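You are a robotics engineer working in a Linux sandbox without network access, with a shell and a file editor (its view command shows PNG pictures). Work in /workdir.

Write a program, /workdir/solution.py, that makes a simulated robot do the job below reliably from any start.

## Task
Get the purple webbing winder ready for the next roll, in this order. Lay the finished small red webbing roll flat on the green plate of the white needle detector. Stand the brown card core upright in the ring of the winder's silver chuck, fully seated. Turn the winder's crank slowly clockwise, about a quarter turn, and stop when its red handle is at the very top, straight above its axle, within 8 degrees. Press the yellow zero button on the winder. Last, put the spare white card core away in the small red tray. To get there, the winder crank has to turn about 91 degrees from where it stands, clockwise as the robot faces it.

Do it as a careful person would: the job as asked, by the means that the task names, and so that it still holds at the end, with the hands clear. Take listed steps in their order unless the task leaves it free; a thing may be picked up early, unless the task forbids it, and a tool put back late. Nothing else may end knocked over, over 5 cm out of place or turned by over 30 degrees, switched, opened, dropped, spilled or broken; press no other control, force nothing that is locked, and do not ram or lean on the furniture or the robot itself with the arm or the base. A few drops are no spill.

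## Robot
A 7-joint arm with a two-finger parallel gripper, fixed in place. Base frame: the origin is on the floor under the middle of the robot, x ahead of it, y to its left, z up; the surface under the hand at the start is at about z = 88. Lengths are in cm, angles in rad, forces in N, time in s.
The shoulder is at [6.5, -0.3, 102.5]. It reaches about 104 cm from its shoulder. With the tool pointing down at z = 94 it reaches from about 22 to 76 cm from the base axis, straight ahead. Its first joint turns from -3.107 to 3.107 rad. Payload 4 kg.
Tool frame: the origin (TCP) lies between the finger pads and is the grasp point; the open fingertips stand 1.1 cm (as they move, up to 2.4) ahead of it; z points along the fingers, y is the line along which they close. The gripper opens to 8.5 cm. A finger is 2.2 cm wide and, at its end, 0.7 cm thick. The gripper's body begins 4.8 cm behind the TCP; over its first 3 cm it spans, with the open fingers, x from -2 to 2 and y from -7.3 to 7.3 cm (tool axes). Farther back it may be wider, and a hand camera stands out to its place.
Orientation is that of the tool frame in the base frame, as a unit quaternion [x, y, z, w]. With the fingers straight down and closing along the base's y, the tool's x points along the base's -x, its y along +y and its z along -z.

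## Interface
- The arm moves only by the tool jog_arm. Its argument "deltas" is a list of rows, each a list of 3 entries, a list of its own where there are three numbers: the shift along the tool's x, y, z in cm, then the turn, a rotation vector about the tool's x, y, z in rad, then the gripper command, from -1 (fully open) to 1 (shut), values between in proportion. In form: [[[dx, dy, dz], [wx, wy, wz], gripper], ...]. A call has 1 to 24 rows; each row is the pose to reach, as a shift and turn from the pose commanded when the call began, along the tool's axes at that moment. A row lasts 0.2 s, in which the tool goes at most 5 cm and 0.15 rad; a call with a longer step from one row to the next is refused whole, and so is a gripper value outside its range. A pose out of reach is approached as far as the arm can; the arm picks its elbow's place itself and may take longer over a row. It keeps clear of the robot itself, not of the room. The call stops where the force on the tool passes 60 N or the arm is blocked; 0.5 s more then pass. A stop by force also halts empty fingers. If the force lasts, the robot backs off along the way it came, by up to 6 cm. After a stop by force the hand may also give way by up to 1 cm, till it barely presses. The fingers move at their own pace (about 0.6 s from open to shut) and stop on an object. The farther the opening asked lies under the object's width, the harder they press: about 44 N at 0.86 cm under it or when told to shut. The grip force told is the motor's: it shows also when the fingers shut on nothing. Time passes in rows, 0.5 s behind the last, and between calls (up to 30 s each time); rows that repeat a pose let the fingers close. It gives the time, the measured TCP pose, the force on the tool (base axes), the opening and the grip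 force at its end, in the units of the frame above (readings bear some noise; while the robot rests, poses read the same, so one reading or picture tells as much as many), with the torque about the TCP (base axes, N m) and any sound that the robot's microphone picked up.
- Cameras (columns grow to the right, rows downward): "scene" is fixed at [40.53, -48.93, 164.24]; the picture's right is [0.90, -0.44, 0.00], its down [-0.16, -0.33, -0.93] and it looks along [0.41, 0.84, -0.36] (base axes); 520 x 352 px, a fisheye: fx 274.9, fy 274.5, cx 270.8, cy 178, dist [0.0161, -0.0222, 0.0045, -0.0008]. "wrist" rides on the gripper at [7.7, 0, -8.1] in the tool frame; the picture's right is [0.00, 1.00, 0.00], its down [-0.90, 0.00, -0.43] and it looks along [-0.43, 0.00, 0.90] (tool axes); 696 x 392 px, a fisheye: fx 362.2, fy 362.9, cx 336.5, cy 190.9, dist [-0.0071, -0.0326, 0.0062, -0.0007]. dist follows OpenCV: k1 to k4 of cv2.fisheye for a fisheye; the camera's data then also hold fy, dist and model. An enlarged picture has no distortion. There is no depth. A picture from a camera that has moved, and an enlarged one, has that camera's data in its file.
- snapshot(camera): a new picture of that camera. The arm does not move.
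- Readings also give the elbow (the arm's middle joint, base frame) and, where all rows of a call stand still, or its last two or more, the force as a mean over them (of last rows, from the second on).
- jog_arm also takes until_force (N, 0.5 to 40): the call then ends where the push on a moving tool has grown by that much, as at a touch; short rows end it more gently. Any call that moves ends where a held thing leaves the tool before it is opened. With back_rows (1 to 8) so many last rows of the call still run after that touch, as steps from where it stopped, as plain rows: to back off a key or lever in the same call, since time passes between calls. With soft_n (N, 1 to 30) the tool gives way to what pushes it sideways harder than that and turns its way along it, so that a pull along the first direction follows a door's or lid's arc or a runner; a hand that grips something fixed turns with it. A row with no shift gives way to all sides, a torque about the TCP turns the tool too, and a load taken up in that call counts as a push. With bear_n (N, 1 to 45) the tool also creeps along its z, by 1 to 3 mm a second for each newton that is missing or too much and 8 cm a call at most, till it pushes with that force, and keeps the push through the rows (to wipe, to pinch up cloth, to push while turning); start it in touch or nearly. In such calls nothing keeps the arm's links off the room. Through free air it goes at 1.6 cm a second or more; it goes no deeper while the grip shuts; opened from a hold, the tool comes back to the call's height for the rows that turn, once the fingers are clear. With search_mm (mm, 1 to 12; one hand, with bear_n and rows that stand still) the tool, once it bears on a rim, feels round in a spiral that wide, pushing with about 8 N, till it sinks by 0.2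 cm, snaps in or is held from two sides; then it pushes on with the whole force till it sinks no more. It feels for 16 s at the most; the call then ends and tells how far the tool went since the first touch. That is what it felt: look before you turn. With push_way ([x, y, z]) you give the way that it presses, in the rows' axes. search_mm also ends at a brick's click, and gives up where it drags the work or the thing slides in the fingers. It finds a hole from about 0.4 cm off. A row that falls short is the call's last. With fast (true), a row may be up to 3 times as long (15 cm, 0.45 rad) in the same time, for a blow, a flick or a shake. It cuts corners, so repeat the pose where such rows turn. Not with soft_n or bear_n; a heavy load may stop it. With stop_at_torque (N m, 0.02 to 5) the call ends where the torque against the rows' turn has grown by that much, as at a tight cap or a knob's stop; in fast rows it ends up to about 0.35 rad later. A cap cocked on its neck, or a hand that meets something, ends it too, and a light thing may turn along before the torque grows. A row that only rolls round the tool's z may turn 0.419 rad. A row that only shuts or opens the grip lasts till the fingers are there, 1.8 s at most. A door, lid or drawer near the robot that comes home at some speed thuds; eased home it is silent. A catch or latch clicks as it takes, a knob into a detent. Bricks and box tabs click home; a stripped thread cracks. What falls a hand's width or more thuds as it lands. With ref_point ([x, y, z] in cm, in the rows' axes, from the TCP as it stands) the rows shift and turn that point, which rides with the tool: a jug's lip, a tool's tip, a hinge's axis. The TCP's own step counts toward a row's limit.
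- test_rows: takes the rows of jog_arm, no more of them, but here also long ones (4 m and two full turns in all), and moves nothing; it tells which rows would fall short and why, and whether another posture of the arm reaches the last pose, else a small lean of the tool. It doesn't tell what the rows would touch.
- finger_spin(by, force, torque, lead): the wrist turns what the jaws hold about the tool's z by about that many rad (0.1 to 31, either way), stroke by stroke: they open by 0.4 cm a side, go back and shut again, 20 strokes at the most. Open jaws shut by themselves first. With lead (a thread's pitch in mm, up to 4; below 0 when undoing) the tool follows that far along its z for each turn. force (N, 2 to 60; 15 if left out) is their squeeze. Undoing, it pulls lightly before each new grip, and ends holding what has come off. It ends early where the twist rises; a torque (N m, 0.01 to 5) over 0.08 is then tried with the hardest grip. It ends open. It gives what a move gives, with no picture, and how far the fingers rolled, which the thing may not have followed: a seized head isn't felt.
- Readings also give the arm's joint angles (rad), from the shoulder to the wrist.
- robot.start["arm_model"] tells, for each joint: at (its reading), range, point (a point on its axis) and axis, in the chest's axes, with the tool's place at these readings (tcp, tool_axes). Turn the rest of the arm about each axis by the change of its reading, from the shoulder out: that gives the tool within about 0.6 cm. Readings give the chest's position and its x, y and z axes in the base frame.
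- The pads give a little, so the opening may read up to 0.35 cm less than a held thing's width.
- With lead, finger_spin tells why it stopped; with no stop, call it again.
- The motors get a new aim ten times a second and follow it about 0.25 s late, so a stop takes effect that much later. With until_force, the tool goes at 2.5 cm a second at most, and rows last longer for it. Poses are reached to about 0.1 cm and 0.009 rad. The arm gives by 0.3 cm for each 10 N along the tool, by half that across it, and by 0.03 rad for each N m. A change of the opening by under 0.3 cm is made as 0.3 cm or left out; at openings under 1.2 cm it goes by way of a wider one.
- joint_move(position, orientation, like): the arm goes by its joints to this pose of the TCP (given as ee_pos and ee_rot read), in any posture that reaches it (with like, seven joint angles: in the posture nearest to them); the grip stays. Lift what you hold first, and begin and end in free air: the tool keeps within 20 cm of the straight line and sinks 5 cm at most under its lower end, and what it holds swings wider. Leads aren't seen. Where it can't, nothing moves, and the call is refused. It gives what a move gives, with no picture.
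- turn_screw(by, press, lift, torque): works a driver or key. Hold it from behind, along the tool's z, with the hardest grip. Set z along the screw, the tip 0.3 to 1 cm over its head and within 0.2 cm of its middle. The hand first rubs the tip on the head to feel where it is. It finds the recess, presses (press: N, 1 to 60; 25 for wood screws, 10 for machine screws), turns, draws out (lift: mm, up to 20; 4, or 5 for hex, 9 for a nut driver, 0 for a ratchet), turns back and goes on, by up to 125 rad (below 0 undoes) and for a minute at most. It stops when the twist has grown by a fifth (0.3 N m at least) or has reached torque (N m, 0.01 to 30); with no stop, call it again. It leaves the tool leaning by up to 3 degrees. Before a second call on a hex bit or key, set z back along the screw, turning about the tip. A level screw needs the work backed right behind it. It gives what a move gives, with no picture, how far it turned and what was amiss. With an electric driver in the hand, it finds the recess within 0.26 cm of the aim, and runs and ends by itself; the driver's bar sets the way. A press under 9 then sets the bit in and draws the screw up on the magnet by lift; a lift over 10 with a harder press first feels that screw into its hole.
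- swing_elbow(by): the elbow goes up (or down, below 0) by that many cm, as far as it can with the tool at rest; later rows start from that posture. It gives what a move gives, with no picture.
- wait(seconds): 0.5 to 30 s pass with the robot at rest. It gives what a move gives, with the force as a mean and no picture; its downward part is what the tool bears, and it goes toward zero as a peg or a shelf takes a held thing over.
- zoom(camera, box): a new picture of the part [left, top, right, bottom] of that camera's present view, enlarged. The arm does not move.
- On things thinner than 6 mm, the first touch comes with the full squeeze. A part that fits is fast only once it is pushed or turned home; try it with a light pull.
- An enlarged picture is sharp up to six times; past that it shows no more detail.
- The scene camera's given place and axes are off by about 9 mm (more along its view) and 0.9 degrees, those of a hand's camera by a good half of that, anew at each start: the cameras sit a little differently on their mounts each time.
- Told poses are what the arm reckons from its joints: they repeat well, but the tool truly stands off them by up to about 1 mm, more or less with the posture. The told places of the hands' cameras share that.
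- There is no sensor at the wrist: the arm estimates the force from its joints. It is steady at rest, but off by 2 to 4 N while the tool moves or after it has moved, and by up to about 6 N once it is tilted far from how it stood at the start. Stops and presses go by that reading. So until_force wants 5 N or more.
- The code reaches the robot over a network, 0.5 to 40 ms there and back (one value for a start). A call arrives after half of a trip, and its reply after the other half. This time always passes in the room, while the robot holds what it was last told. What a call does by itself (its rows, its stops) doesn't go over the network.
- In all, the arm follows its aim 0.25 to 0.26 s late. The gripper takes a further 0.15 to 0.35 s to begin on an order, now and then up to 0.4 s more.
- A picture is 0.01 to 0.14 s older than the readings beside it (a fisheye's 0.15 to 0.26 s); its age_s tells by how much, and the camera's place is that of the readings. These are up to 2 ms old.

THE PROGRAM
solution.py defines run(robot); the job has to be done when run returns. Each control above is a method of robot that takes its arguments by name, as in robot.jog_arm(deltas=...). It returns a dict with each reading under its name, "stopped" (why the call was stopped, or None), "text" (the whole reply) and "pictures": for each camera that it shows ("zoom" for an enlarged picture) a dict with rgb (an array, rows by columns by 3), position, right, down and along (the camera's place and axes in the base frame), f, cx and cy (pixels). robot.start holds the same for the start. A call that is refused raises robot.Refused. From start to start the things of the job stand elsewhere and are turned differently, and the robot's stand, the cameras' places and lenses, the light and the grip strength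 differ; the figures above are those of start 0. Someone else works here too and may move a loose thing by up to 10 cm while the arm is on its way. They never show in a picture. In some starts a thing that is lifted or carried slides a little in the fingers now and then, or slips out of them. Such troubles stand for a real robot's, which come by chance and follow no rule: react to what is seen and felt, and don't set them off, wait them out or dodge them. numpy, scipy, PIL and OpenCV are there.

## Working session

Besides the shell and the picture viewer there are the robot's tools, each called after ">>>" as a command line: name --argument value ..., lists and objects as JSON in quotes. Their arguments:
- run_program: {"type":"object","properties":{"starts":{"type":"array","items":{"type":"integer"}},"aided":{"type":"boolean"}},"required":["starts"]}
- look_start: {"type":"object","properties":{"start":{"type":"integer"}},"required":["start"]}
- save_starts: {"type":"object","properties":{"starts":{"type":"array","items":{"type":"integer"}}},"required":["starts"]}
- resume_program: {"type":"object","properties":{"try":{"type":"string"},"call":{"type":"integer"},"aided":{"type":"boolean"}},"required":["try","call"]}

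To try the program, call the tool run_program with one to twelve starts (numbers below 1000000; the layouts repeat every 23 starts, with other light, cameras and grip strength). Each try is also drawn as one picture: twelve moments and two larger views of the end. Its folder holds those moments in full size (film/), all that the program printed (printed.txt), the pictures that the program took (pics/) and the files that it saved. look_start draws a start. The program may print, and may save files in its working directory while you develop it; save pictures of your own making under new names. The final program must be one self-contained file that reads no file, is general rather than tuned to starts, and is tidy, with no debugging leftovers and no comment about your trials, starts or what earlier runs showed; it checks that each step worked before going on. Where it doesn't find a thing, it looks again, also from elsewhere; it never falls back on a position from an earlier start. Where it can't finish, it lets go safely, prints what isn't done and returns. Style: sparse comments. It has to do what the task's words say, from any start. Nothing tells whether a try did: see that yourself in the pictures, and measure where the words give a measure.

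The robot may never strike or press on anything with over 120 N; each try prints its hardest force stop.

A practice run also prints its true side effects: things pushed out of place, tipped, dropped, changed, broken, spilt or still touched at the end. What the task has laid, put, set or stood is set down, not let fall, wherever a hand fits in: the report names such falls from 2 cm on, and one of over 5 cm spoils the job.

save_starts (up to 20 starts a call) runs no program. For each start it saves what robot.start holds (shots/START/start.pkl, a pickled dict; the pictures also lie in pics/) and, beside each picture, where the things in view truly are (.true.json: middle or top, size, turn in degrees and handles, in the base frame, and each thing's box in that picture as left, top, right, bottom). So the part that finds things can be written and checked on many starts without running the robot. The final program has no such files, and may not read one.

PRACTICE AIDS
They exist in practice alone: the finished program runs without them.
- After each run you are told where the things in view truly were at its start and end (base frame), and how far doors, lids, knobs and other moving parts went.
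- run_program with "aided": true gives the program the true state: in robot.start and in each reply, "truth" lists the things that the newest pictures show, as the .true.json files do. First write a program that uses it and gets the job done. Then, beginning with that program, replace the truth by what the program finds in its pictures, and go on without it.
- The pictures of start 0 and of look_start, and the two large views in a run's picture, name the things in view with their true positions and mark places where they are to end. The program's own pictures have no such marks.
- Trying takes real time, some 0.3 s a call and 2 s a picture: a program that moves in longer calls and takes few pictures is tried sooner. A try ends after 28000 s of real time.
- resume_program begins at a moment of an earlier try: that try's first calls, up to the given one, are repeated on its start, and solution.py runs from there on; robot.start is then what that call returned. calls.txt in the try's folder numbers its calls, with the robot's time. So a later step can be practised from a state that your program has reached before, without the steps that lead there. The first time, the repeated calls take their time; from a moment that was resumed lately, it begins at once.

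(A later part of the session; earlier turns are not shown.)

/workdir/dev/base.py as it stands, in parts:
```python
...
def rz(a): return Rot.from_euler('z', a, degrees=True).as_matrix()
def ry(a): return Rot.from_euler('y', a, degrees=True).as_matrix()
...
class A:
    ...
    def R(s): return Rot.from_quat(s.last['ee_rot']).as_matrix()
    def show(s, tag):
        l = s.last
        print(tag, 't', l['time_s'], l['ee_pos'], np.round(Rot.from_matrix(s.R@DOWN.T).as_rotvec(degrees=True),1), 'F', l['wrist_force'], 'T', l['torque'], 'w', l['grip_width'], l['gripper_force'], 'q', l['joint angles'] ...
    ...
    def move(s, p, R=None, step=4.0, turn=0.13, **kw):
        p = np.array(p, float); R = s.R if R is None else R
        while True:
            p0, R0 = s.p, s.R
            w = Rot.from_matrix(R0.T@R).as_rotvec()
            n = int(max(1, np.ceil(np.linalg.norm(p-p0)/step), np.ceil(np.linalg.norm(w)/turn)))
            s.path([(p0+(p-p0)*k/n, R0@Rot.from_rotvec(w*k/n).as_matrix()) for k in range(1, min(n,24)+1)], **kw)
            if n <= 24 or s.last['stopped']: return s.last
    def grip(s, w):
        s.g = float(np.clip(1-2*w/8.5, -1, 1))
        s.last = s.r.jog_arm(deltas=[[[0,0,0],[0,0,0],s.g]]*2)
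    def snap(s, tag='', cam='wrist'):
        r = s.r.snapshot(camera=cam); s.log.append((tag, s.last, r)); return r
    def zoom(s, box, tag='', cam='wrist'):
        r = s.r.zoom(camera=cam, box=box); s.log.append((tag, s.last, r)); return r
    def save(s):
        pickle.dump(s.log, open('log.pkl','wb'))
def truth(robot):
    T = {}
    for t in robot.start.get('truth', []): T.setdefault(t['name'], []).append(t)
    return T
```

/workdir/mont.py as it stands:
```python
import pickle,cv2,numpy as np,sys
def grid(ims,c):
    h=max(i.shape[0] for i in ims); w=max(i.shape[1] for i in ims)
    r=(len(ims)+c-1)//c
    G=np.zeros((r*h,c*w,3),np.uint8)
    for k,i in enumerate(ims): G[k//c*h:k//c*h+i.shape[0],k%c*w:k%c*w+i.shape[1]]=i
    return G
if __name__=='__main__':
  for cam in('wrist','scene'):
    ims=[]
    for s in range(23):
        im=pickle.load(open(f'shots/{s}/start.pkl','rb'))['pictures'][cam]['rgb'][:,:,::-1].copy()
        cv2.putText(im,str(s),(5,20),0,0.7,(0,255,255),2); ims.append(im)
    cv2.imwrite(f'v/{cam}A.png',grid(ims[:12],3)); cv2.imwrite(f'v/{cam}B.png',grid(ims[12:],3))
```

View /workdir/v/a.png

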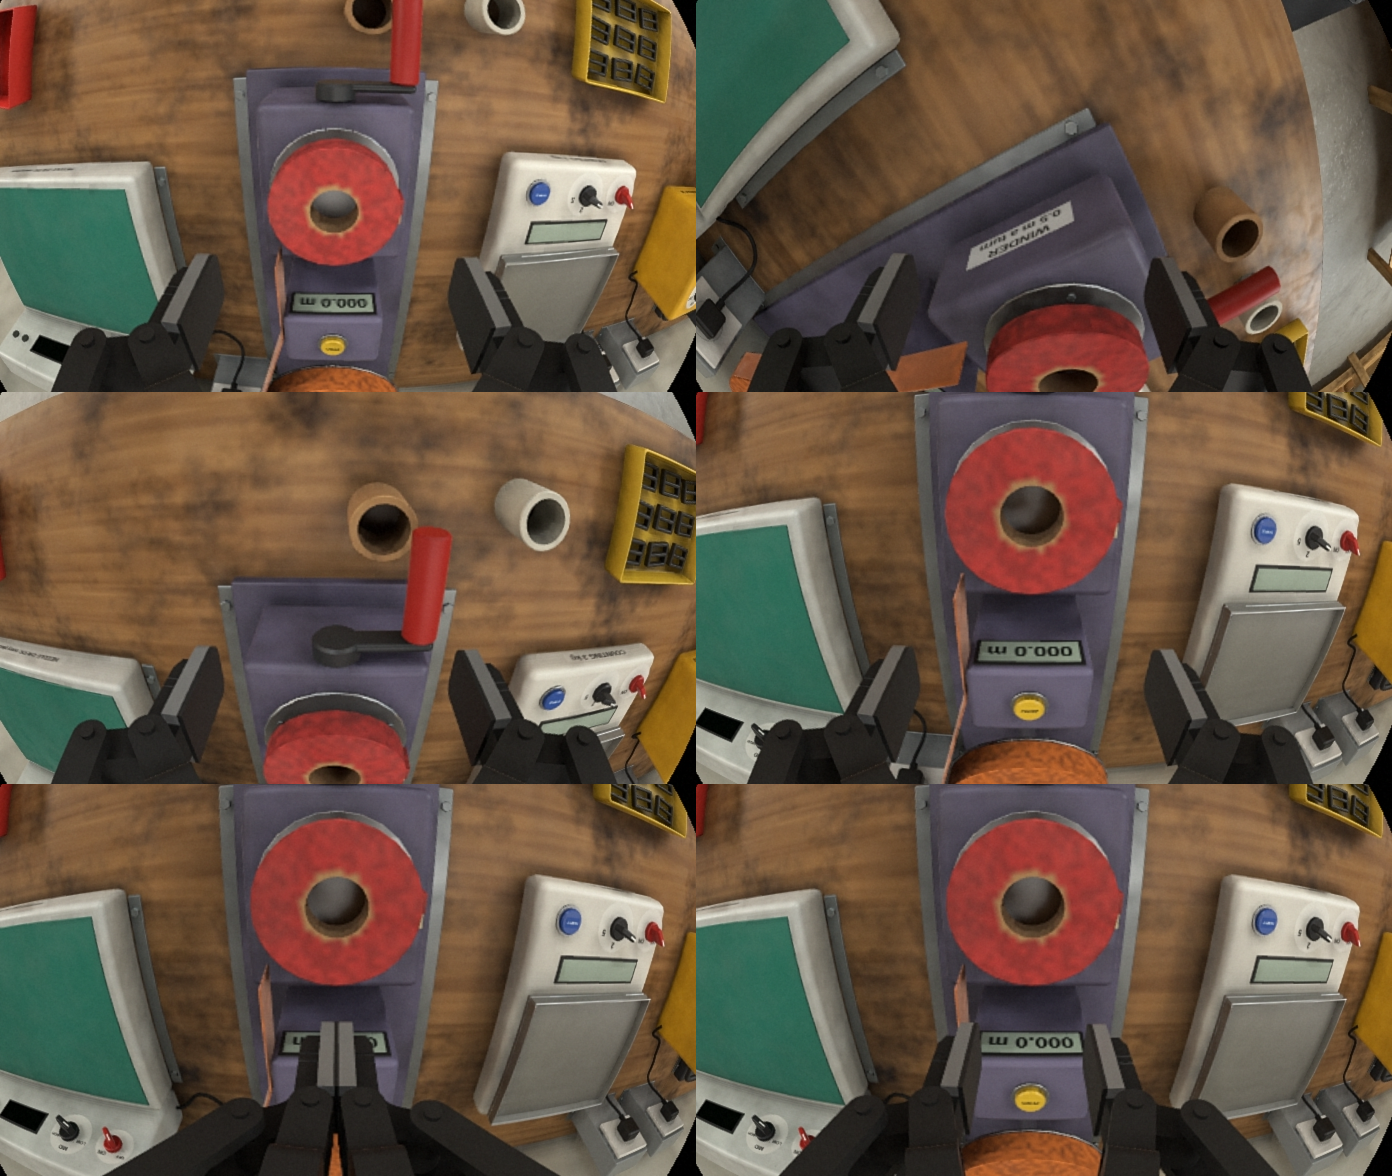

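View /workdir/v/b.png

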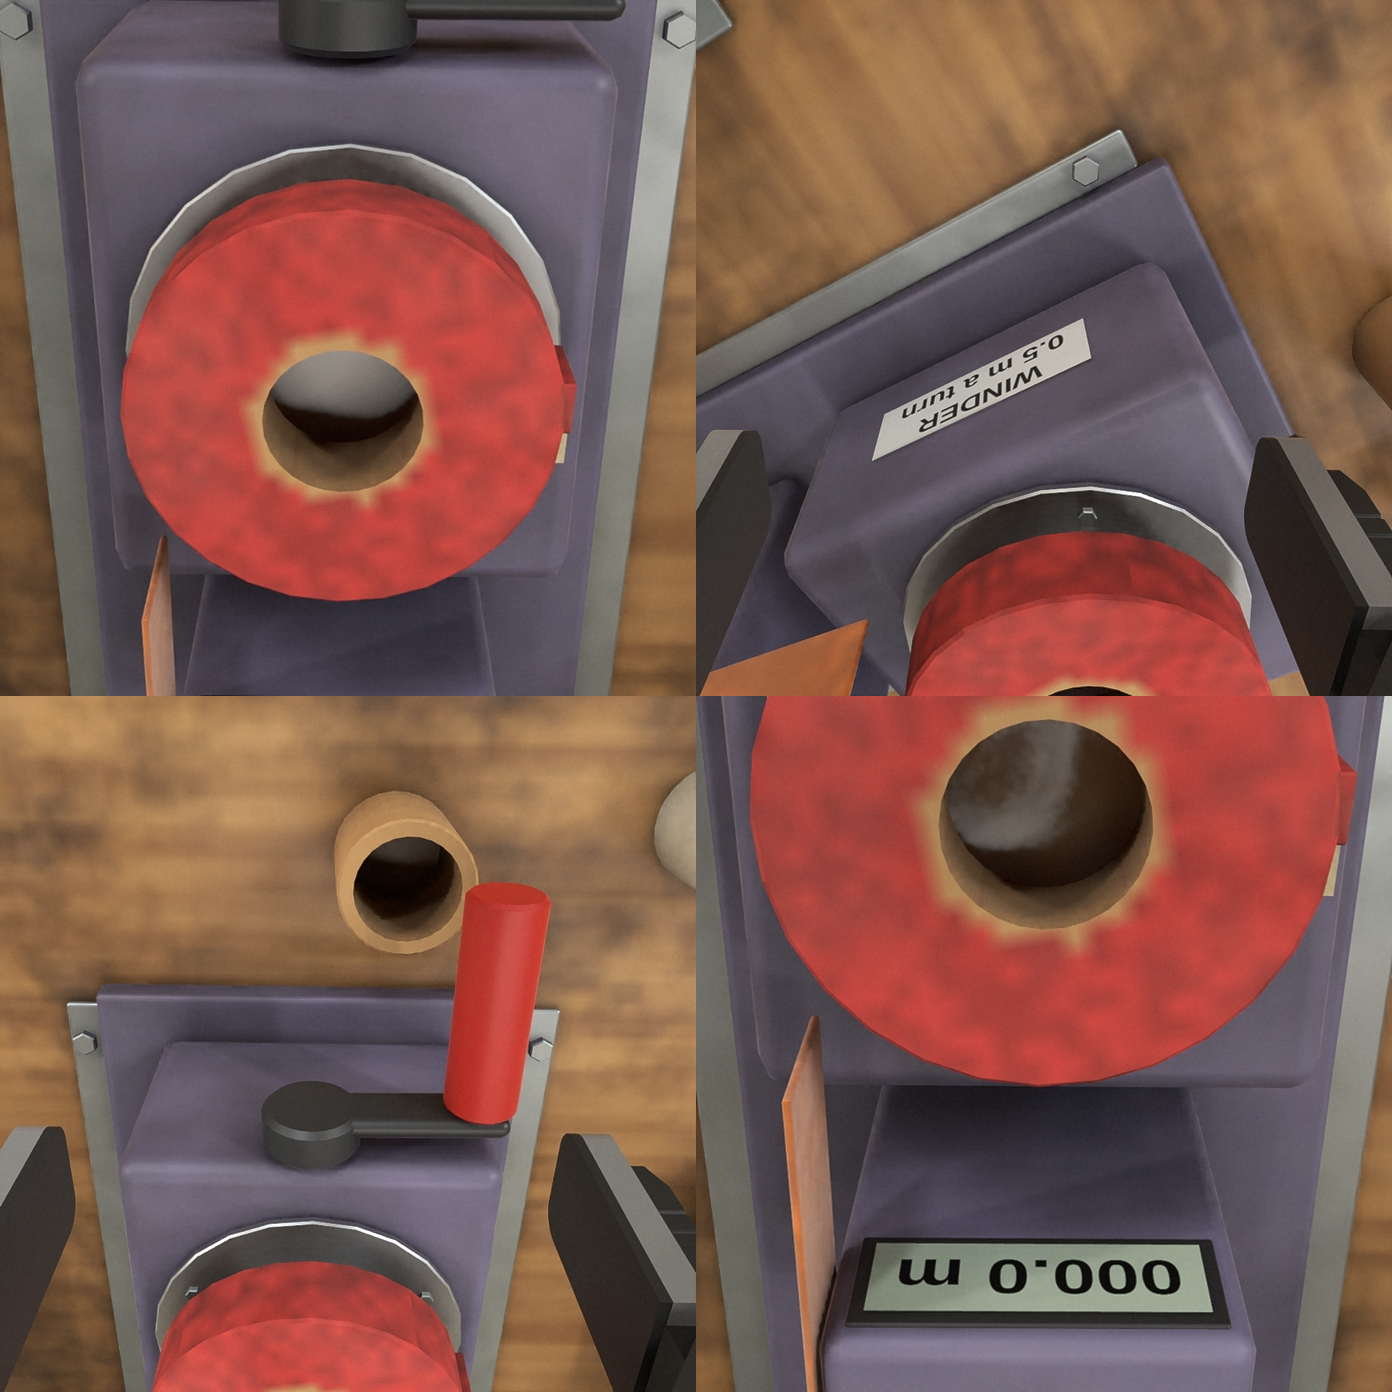

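View /workdir/runs/003_start0/film.png

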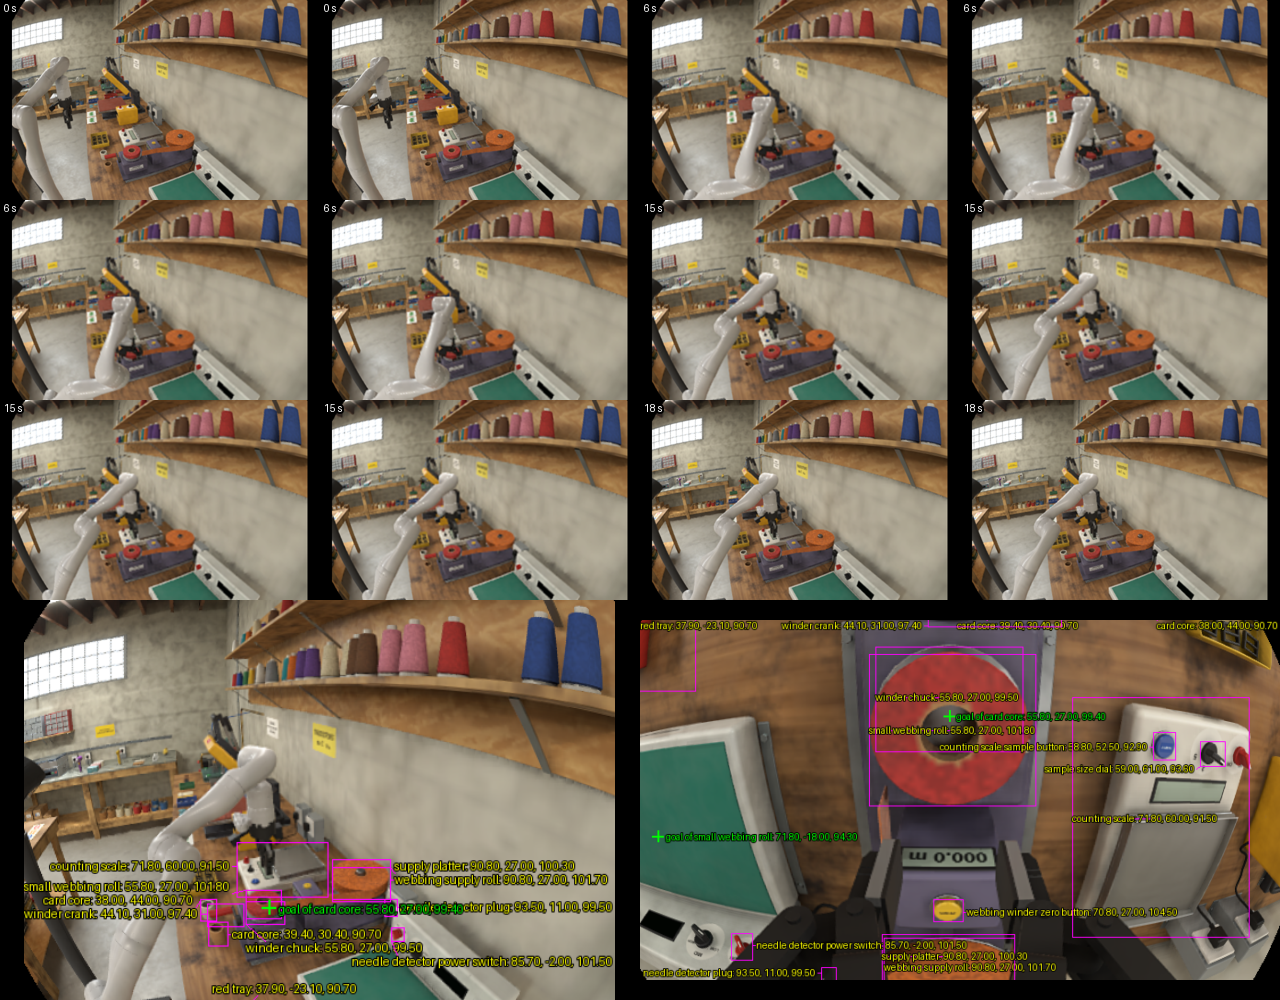

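```bash
cd /workdir; python3 -c "
import pickle,numpy as np
from scipy.spatial.transform import Rotation as Rot
for s in range(23):
    st=pickle.load(open(f'shots/{s}/start.pkl','rb'))
    w=st['pictures']['wrist'];R=Rot.from_quat(st['ee_rot']).as_matrix()
    print(s,st['joint angles'],np.round(R.T@(w['position']-st['ee_pos']),2),np.round(R.T@w['along'],3),np.round(R.T@w['right'],3),w['f'],w['cx'],w['cy'],w['dist'])
"
```

```text
0 [1.009, 0.147, -0.019, 0.941, 0.005, 2.051, 2.117] [ 7.75  0.14 -8.11] [-0.431 -0.001  0.903] [-0.     1.     0.001] 362.2 336.5 190.9 [-0.0071 -0.0326  0.0062 -0.0007]
1 [0.272, 0.112, -0.246, 0.984, 0.03, 2.049, 2.639] [ 7.6   0.02 -8.07] [-0.431 -0.     0.902] [-0.  1.  0.] 362.2 336.5 190.9 [-0.0071 -0.0326  0.0062 -0.0007]
2 [0.988, 0.147, -0.017, 0.942, 0.003, 2.051, 2.136] [ 7.7  -0.06 -8.12] [-0.429 -0.001  0.903] [-0.001  1.     0.   ] 362.2 336.5 190.9 [-0.0071 -0.0326  0.0062 -0.0007]
3 [-0.525, 0.148, -0.859, 0.988, 0.127, 2.049, 2.873] [ 7.71  0.07 -8.09] [-0.43   0.001  0.903] [0.001 1.    0.   ] 362.2 336.5 190.9 [-0.0071 -0.0326  0.0062 -0.0007]
4 [0.937, 0.124, 0.145, 0.965, -0.021, 2.049, 2.339] [ 7.78  0.14 -8.06] [-0.43   0.001  0.903] [-0.001  1.    -0.001] 362.2 336.5 190.9 [-0.0071 -0.0326  0.0062 -0.0007]
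5 [0.497, 0.098, 0.913, 1.028, -0.089, 2.051, -2.768] [ 7.83 -0.04 -8.07] [-0.43   0.002  0.903] [ 0.002  1.    -0.001] 362.2 336.5 190.9 [-0.0071 -0.0326  0.0062 -0.0007]
6 [0.827, 0.098, 0.979, 1.035, -0.089, 2.051, -3.037] [ 7.59 -0.02 -8.09] [-0.43  -0.001  0.903] [-0.001  1.     0.   ] 362.2 336.5 190.9 [-0.0071 -0.0326  0.0062 -0.0007]
7 [-0.407, 0.141, -0.777, 0.986, 0.112, 2.051, 2.824] [ 7.83  0.01 -8.1 ] [-0.43   0.002  0.903] [ 0.001  1.    -0.002] 362.2 336.5 190.9 [-0.0071 -0.0326  0.0062 -0.0007]
8 [-0.286, 0.138, -0.731, 0.984, 0.103, 2.049, 2.749] [ 7.74  0.08 -8.12] [-0.431 -0.002  0.903] [-0.001  1.     0.002] 362.2 336.5 190.9 [-0.0071 -0.0326  0.0062 -0.0007]
9 [0.754, 0.094, 0.941, 1.035, -0.087, 2.051, -2.995] [ 7.81  0.06 -8.07] [-0.43  -0.002  0.903] [0.    1.    0.002] 362.2 336.5 190.9 [-0.0071 -0.0326  0.0062 -0.0007]
10 [1.073, 0.155, -0.016, 0.932, 0.003, 2.049, 2.053] [ 7.7   0.13 -8.06] [-0.432  0.     0.902] [0.001 1.    0.   ] 362.2 336.5 190.9 [-0.0071 -0.0326  0.0062 -0.0007]
11 [0.438, 0.099, 0.883, 1.026, -0.086, 2.051, -2.738] [ 7.6  -0.03 -8.11] [-0.432 -0.001  0.902] [-0.001  1.     0.001] 362.2 336.5 190.9 [-0.0071 -0.0326  0.0062 -0.0007]
12 [0.642, 0.098, 0.949, 1.031, -0.093, 2.049, -2.88] [ 7.78 -0.03 -8.1 ] [-0.429 -0.     0.903] [0.002 1.    0.001] 362.2 336.5 190.9 [-0.0071 -0.0326  0.0062 -0.0007]
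13 [1.773, -0.417, 1.262, 1.621, 0.398, 1.649, 2.635] [ 7.7  -0.1  -8.06] [-0.428 -0.     0.904] [-0.001  1.     0.   ] 362.2 336.5 190.9 [-0.0071 -0.0326  0.0062 -0.0007]
14 [0.834, 0.129, -0.009, 0.96, 0.002, 2.051, 2.299] [ 7.73  0.07 -8.1 ] [-0.43  -0.001  0.903] [-0.001  1.     0.001] 362.2 336.5 190.9 [-0.0071 -0.0326  0.0062 -0.0007]
15 [-0.017, 0.124, -0.522, 0.983, 0.072, 2.049, 2.674] [ 7.83 -0.08 -8.09] [-0.43   0.001  0.903] [-0.001  1.    -0.002] 362.2 336.5 190.9 [-0.0071 -0.0326  0.0062 -0.0007]
16 [1.88, -0.656, 1.107, 1.62, 0.597, 1.81, 2.426] [ 7.66  0.11 -8.08] [-0.43   0.     0.903] [ 0.001  1.    -0.   ] 362.2 336.5 190.9 [-0.0071 -0.0326  0.0062 -0.0007]
17 [0.595, 0.098, 0.944, 1.03, -0.091, 2.051, -2.833] [ 7.8  -0.   -8.09] [-0.43  -0.001  0.903] [0.    1.    0.002] 362.2 336.5 190.9 [-0.0071 -0.0326  0.0062 -0.0007]
18 [-1.19, 0.559, -1.876, 1.569, 0.531, 1.728, 2.499] [ 7.82  0.01 -8.09] [-0.43   0.002  0.903] [ 0.     1.    -0.002] 362.2 336.5 190.9 [-0.0071 -0.0326  0.0062 -0.0007]
19 [0.438, 0.096, 0.871, 1.026, -0.084, 2.051, -2.752] [ 7.58 -0.1  -8.08] [-0.432  0.001  0.902] [ 0.001  1.    -0.001] 362.2 336.5 190.9 [-0.0071 -0.0326  0.0062 -0.0007]
20 [0.991, 0.147, -0.017, 0.942, 0.002, 2.049, 2.133] [ 7.83  0.01 -8.08] [-0.431 -0.001  0.902] [0.001 1.    0.002] 362.2 336.5 190.9 [-0.0071 -0.0326  0.0062 -0.0007]
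21 [0.712, 0.098, 0.977, 1.033, -0.093, 2.051, -2.922] [ 7.64 -0.13 -8.08] [-0.43  -0.001  0.903] [0.    1.    0.001] 362.2 336.5 190.9 [-0.0071 -0.0326  0.0062 -0.0007]
22 [-0.108, 0.131, -0.613, 0.983, 0.086, 2.051, 2.681] [ 7.78  0.   -8.12] [-0.429  0.001  0.903] [-0.     1.    -0.001] 362.2 336.5 190.9 [-0.0071 -0.0326  0.0062 -0.0007]
```

```bash
cd /workdir; cat >> dev/base.py <<'E'

R0 = np.diag([1.0, -1.0, -1.0])
def hand(yaw=0, tilt=0): return rz(yaw)@ry(-tilt)@R0
def jm(a, p, R):
    az = np.arctan2(p[1], p[0]-6)
    a.last = a.r.joint_move(position=list(map(float,p)), orientation=list(map(float,Rot.from_matrix(R).as_quat())), like=[float(az),0.3,0,1.0,0,1.5,0.0])
E
cat > dev/e2.py <<'E'
def run(robot):
    a = A(robot); T = truth(robot)
    c = np.array(T['small webbing roll'][0]['centre'])
    pl = np.array(T['needle detector plate'][0]['top'])
    jm(a,[35,15,132],hand(0,25)); a.show('jm'); print(a.last['text'])
    a.snap('survey')
    a.grip(0); a.snap('survey shut')
    sc = robot.start['pictures']['scene']
    P = np.array([40.,-12,132])
    for yaw,w in ((90,8.5),(90,6.5),(90,3.0),(90,0),(0,8.5)):
        a.g=1-2*w/8.5
        a.move(P, hand(yaw)); a.grip(w); a.show('sil')
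        d=P+[0,0,7]-sc['position']; v=np.array([d@sc['right'],d@sc['down'],d@sc['along']]); th=np.arctan2(np.hypot(*v[:2]),v[2]); uv=np.array([sc['cx'],sc['cy']])+sc['f']*th*v[:2]/np.hypot(*v[:2])
        a.zoom([int(uv[0]-90),int(uv[1]-90),int(uv[0]+90),int(uv[1]+90)],'sil',cam='scene')
    a.g=1-2*6/8.5
    g=c+[-3.55,0,0]
    a.move([g[0],g[1],114],hand(90)); a.show('above'); a.snap('above')
    a.move([g[0],g[1],103.2],step=1.5); a.show('down'); a.snap('down')
    a.grip(2.5); a.show('grip'); a.snap('grip')
    a.move([g[0],g[1],112],step=1.5); a.show('up'); a.snap('up')
    t=pl+[-4-3.55,6,0]
    a.move([t[0],t[1],108]); a.show('over plate'); a.snap('over plate')
    a.move([t[0],t[1],98.5]); a.show('near')
    a.move([t[0],t[1],96],step=0.3,until_force=6); a.show('touch'); print(a.last['text']); a.snap('touch')
    a.grip(6); a.show('open')
    a.move([t[0],t[1],112]); a.snap('left')
    a.g=-1
    a.move([c[0]-3,c[1],112],hand(0,25)); a.show('chuck'); a.snap('chuck'); a.zoom([236,90,436,290])
    a.move([c[0]-12,c[1],108],hand(0,55)); a.show('chuck'); a.snap('chuck'); a.zoom([236,90,436,290])
    a.move([c[0],c[1],112],hand(0,0)); a.show('chuck'); a.snap('chuck'); a.zoom([236,130,436,330])
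    a.save()
E
cat dev/base.py dev/e2.py > solution.py
cat > showlog.py <<'E'
import sys,glob,pickle,cv2
from mont import grid
def load(run):
    return pickle.load(open(glob.glob(f'runs/{run}*/log.pkl')[0],'rb'))
if __name__=='__main__':
    L=load(sys.argv[1]); w=[];z=[]
    for i,(tag,l,r) in enumerate(L):
        for c,p in r['pictures'].items():
            im=p['rgb'][:,:,::-1].copy(); cv2.putText(im,f'{i} {tag}',(5,20),0,0.6,(0,255,255),2)
            (z if c=='zoom' else w).append(im)
    if w: cv2.imwrite('v/a.png',grid(w,3))
    if z: cv2.imwrite('v/b.png',grid(z,3))
E
```

```text
(no output)
```

>>> run_program --starts '[8]' --aided true

```text
start 8: the program ran to its end; ended at 55 s after 44 calls; force stops 0; side effects: none; picture: runs/004_start8/film.png
truly, at the start (base frame, cm): small webbing roll middle [50.8, 27.0, 101.8], turned 179.0 degrees; needle detector plate top [66.8, -18.0, 94.3], turned -90.0 degrees; card core middle [23.2, 46.8, 90.7], turned -65.0 degrees; winder chuck top [50.8, 27.0, 99.4], turned -1.0 degrees; winder crank middle [39.1, 31.0, 97.4], turned to 88.9 degrees (shut 0.0, open 360.0); webbing winder zero button middle [65.8, 27.0, 104.5], slid to -0.0 (shut 0.0, open 0.4); card core middle [65.1, 42.4, 90.7], turned -118.0 degrees; red tray middle [27.7, 18.0, 90.7], turned 92.0 degrees; winder chuck middle [50.8, 27.0, 99.5], turned to 88.9 degrees (shut 0.0, open 360.0)
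truly, at the end (base frame, cm): small webbing roll middle [62.8, -12.1, 95.5], turned 178.0 degrees; needle detector plate top [66.8, -18.0, 94.3], turned -90.0 degrees; card core middle [23.2, 46.8, 90.7], turned -65.0 degrees; winder chuck top [50.8, 27.0, 99.4], turned -1.0 degrees; winder crank middle [39.1, 31.0, 97.4], turned to 88.5 degrees (shut 0.0, open 360.0); webbing winder zero button middle [65.8, 27.0, 104.5], slid to -0.0 (shut 0.0, open 0.4); card core middle [65.1, 42.4, 90.7], turned -118.0 degrees; red tray middle [27.7, 18.0, 90.7], turned 92.0 degrees; winder chuck middle [50.8, 27.0, 99.5], turned to 88.5 degrees (shut 0.0, open 360.0); counting scale sample button middle [53.8, 52.5, 92.9], slid to -0.0 (shut 0.0, open 0.4); webbing supply roll middle [85.8, 27.0, 101.7], turned -180.0 degrees; supply platter middle [85.8, 27.0, 100.3], turned to -0.0 degrees (shut 0.0, open 360.0); sample size dial middle [54.0, 61.0, 93.6], turned to 0.0 degrees (shut 0.0, open 140.0); strap slider middle [36.4, 61.2, 88.8], turned -93.0 degrees; counting scale middle [66.8, 60.0, 91.5], turned -90.0 degrees; needle detector plug middle [88.5, 11.0, 99.5], turned -90.0 degrees
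truly, parts that move: winder crank turns from 0 (shut) to 360 (open) degrees: 88.9 at the start, 88.5 to 88.9 on the way, 88.5 at the end; webbing winder zero button slides from 0 (shut) to 4 (open) mm: -0 at the start, -0 to -0 on the way, -0 at the end; winder chuck turns from 0 (shut) to 360 (open) degrees: 88.9 at the start, 88.5 to 88.9 on the way, 88.5 at the end; counting scale sample button slides from 0 (shut) to 4 (open) mm: -0 at the start, -0 to -0 on the way, -0 at the end; supply platter turns from 0 (shut) to 360 (open) degrees: -0 at the start, -0 to -0 on the way, -0 at the end; sample size dial turns from 0 (shut) to 140 (open) degrees: 0 at the start, 0 to 0 on the way, 0 at the end; winder chuck turns from 0 (shut) to 360 (open) degrees: 88.5 at the start, 88.5 to 88.5 on the way, 88.5 at the end; detector gain dial turns from 0 (shut) to 140 (open) degrees: 0 at the start, 0 to 0 on the way, 0 at the end
 q [3.056, -0.759, 1.545, 1.045, 0.845, 1.946, 0.424] None []
down t 35.0 [47.22, 26.99, 103.2] [  0.9  -0.1 -91.6] F [-1.7, -1.8, -2.0] T [0.15, -0.26, -0.01] w 6.05 0.0 q [3.009, -0.845, 1.642, 1.358, 0.853, 1.648, 0.312] None []
grip t 36.4 [47.22, 26.98, 103.24] [  0.8  -0.  -91.6] F [-2.0, -1.7, -1.5] T [0.14, -0.28, -0.02] w 3.87 38.9 q [3.009, -0.845, 1.642, 1.356, 0.852, 1.649, 0.312] None []
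up t 38.2 [47.22, 26.88, 110.93] [  0.8  -0.  -91.6] F [-0.5, -1.9, -3.5] T [0.08, 0.06, -0.13] w 3.87 38.4 q [3.065, -0.749, 1.67, 1.138, 0.778, 1.806, 0.422] None []
over plate t 41.2 [59.22, -11.99, 107.85] [  0.8  -0.  -91.6] F [-0.5, -1.2, -0.7] T [0.08, 0.09, -0.04] w 3.87 38.8 q [2.384, -0.934, 1.573, 0.99, 1.011, 1.892, 1.213] None []
near t 42.4 [59.3, -11.97, 98.51] [  0.9   0.1 -91.6] F [0.2, -3.2, -1.0] T [0.43, 0.16, -0.08] w 3.87 39.0 q [2.309, -1.038, 1.595, 1.239, 1.052, 1.703, 1.103] None []
touch t 44.5 [59.26, -11.97, 96.94] [  0.8  -0.  -91.6] F [-2.3, -1.5, 1.4] T [0.11, -0.24, -0.1] w 3.87 38.9 q [2.302, -1.058, 1.604, 1.274, 1.065, 1.676, 1.087] stopped in row 8: the force on the tool changed by as much as was asked; the commanded pose now lies on the row's line, as far along as the tool got []
time_s: 44.5
ee_pos: [59.26, -11.97, 96.94]
ee_rot: [0.717, 0.697, 0.006, 0.0]
wrist_force: [-2.3, -1.5, 1.4]
torque: [0.11, -0.24, -0.1]
grip_width: 3.87
gripper_force: 38.9
joint angles: [2.302, -1.058, 1.604, 1.274, 1.065, 1.676, 1.087]
elbow: [31.21, -26.2, 123.71]
joints allow a turn about the tool's z of: [4.712, -2.094]
chest position: [0.01, 0.0, 102.49]
chest axes: [[1.0, 0.0, 0.0], [0.0, 1.0, 0.0], [0.0, 0.0, 1.0]]
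stopped in row 8: the force on the tool changed by as much as was asked; the commanded pose now lies on the row's line, as far along as the tool got
open t 46.0 [59.26, -11.97, 96.94] [  0.8  -0.  -91.6] F [-2.4, -1.5, 0.9] T [0.13, -0.3, -0.1] w 6.01 0.0 q [2.302, -1.058, 1.604, 1.274, 1.065, 1.676, 1.087] None []
chuck t 51.0 [47.74, 26.96, 111.89] [-39.    0.2 175.6] F [-1.9, -1.8, -0.1] T [0.32, -0.13, 0.07] w 8.47 0.1 q [3.032, -0.319, 2.023, 1.522, 0.674, 1.265, -1.094] None []
chuck t 52.9 [39.16, 27.0, 108.32] [  81.4    0.5 -160.6] F [-1.3, -2.1, -0.2] T [0.44, -0.08, 0.27] w 8.47 0.1 q [3.056, -0.215, 1.642, 2.152, 1.288, 1.225, -2.054] None []
chuck t 55.2 [49.36, 26.99, 111.55] [  11.     0.4 -179.5] F [-2.3, -1.7, 0.9] T [0.17, -0.19, -0.02] w 8.47 0.0 q [3.058, -0.756, 1.609, 1.164, 0.902, 1.784, -1.145] None []
```

```bash
cd /workdir; head -c 4500 runs/004_start8/printed.txt; python3 showlog.py 004
```

```text
jm t 10.2 [34.98, 14.99, 132.05] [  38.5   -0.2 -175.7] F [0.9, -1.2, 0.8] T [0.15, 0.24, 0.22] w 8.51 0.1 q [0.099, -0.129, -0.487, 1.148, 0.18, 1.744, -0.527] None []
time_s: 10.2
ee_pos: [34.98, 14.99, 132.05]
ee_rot: [0.977, 0.001, 0.214, 0.001]
wrist_force: [0.9, -1.2, 0.8]
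torque: [0.15, 0.24, 0.22]
grip_width: 8.51
gripper_force: 0.1
joint angles: [0.099, -0.129, -0.487, 1.148, 0.18, 1.744, -0.527]
elbow: [0.39, -1.2, 144.19]
chest position: [0.01, 0.0, 102.49]
chest axes: [[1.0, 0.0, 0.0], [0.0, 1.0, 0.0], [0.0, 0.0, 1.0]]
sil t 20.0 [38.5, -4.76, 131.81] [  11.    -1.4 -113.8] F [-2.0, -1.1, -1.0] T [0.08, -0.23, 0.11] w 8.51 0.0 q [1.747, -0.202, 1.604, 0.923, 0.168, 2.047, 1.114] None []
sil t 22.4 [38.51, -5.62, 131.9] [  10.5   -2.  -110.7] F [-1.2, -1.1, 0.1] T [0.17, -0.04, 0.18] w 6.51 0.1 q [1.782, -0.155, 1.778, 0.913, 0.099, 2.047, 1.265] None []
sil t 24.6 [38.64, -6.45, 131.93] [  10.    -2.8 -108.4] F [-1.6, 0.1, -2.2] T [-0.08, -0.13, -0.03] w 3.04 0.1 q [1.974, -0.106, 2.133, 0.899, 0.016, 2.051, 1.421] None []
sil t 26.8 [38.65, -6.99, 131.88] [   9.7   -2.9 -106.6] F [-0.2, -2.1, -1.1] T [0.23, 0.05, -0.02] w 0.0 28.4 q [1.969, -0.115, 2.126, 0.894, 0.026, 2.053, 1.456] None []
sil t 29.3 [38.79, -7.65, 131.65] [   9.1   -3.  -117.6] F [-0.5, -2.7, -0.8] T [0.3, 0.06, 0.02] w 8.51 0.1 q [1.99, -0.124, 2.131, 0.894, 0.061, 2.051, 1.269] None []
above t 32.8 [46.99, 25.23, 114.81] [  0.9  -0.1 -91.6] F [-0.4, -1.6, -1.1] T [0.21, -0.05, -0.15] w 6.05 0.0 q [3.056, -0.759, 1.545, 1.045, 0.845, 1.946, 0.424] None []
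down t 35.0 [47.22, 26.99, 103.2] [  0.9  -0.1 -91.6] F [-1.7, -1.8, -2.0] T [0.15, -0.26, -0.01] w 6.05 0.0 q [3.009, -0.845, 1.642, 1.358, 0.853, 1.648, 0.312] None []
grip t 36.4 [47.22, 26.98, 103.24] [  0.8  -0.  -91.6] F [-2.0, -1.7, -1.5] T [0.14, -0.28, -0.02] w 3.87 38.9 q [3.009, -0.845, 1.642, 1.356, 0.852, 1.649, 0.312] None []
up t 38.2 [47.22, 26.88, 110.93] [  0.8  -0.  -91.6] F [-0.5, -1.9, -3.5] T [0.08, 0.06, -0.13] w 3.87 38.4 q [3.065, -0.749, 1.67, 1.138, 0.778, 1.806, 0.422] None []
over plate t 41.2 [59.22, -11.99, 107.85] [  0.8  -0.  -91.6] F [-0.5, -1.2, -0.7] T [0.08, 0.09, -0.04] w 3.87 38.8 q [2.384, -0.934, 1.573, 0.99, 1.011, 1.892, 1.213] None []
near t 42.4 [59.3, -11.97, 98.51] [  0.9   0.1 -91.6] F [0.2, -3.2, -1.0] T [0.43, 0.16, -0.08] w 3.87 39.0 q [2.309, -1.038, 1.595, 1.239, 1.052, 1.703, 1.103] None []
touch t 44.5 [59.26, -11.97, 96.94] [  0.8  -0.  -91.6] F [-2.3, -1.5, 1.4] T [0.11, -0.24, -0.1] w 3.87 38.9 q [2.302, -1.058, 1.604, 1.274, 1.065, 1.676, 1.087] stopped in row 8: the force on the tool changed by as much as was asked; the commanded pose now lies on the row's line, as far along as the tool got []
time_s: 44.5
ee_pos: [59.26, -11.97, 96.94]
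ee_rot: [0.717, 0.697, 0.006, 0.0]
wrist_force: [-2.3, -1.5, 1.4]
torque: [0.11, -0.24, -0.1]
grip_width: 3.87
gripper_force: 38.9
joint angles: [2.302, -1.058, 1.604, 1.274, 1.065, 1.676, 1.087]
elbow: [31.21, -26.2, 123.71]
joints allow a turn about the tool's z of: [4.712, -2.094]
chest position: [0.01, 0.0, 102.49]
chest axes: [[1.0, 0.0, 0.0], [0.0, 1.0, 0.0], [0.0, 0.0, 1.0]]
stopped in row 8: the force on the tool changed by as much as was asked; the commanded pose now lies on the row's line, as far along as the tool got
open t 46.0 [59.26, -11.97, 96.94] [  0.8  -0.  -91.6] F [-2.4, -1.5, 0.9] T [0.13, -0.3, -0.1] w 6.01 0.0 q [2.302, -1.058, 1.604, 1.274, 1.065, 1.676, 1.087] None []
chuck t 51.0 [47.74, 26.96, 111.89] [-39.    0.2 175.6] F [-1.9, -1.8, -0.1] T [0.32, -0.13, 0.07] w 8.47 0.1 q [3.032, -0.319, 2.023, 1.522, 0.674, 1.265, -1.094] None []
chuck t 52.9 [39.16, 27.0, 108.32] [  81.4    0.5 -160.6] F [-1.3, -2.1, -0.2] T [0.44, -0.08, 0.27] w 8.47 0.1 q [3.056, -0.215, 1.642, 2.152, 1.288, 1.225, -2.054] None []
chuck t 55.2 [49.36, 26.99, 111.55] [  11.     0.4 -179.5] F [-2.3, -1.7, 0.9] T [0.17, -0.19, -0.02] w 8.47 0.0 q [3.058, -0.756, 1.609, 1.164, 0.902, 1.784, -1.145] None []
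```

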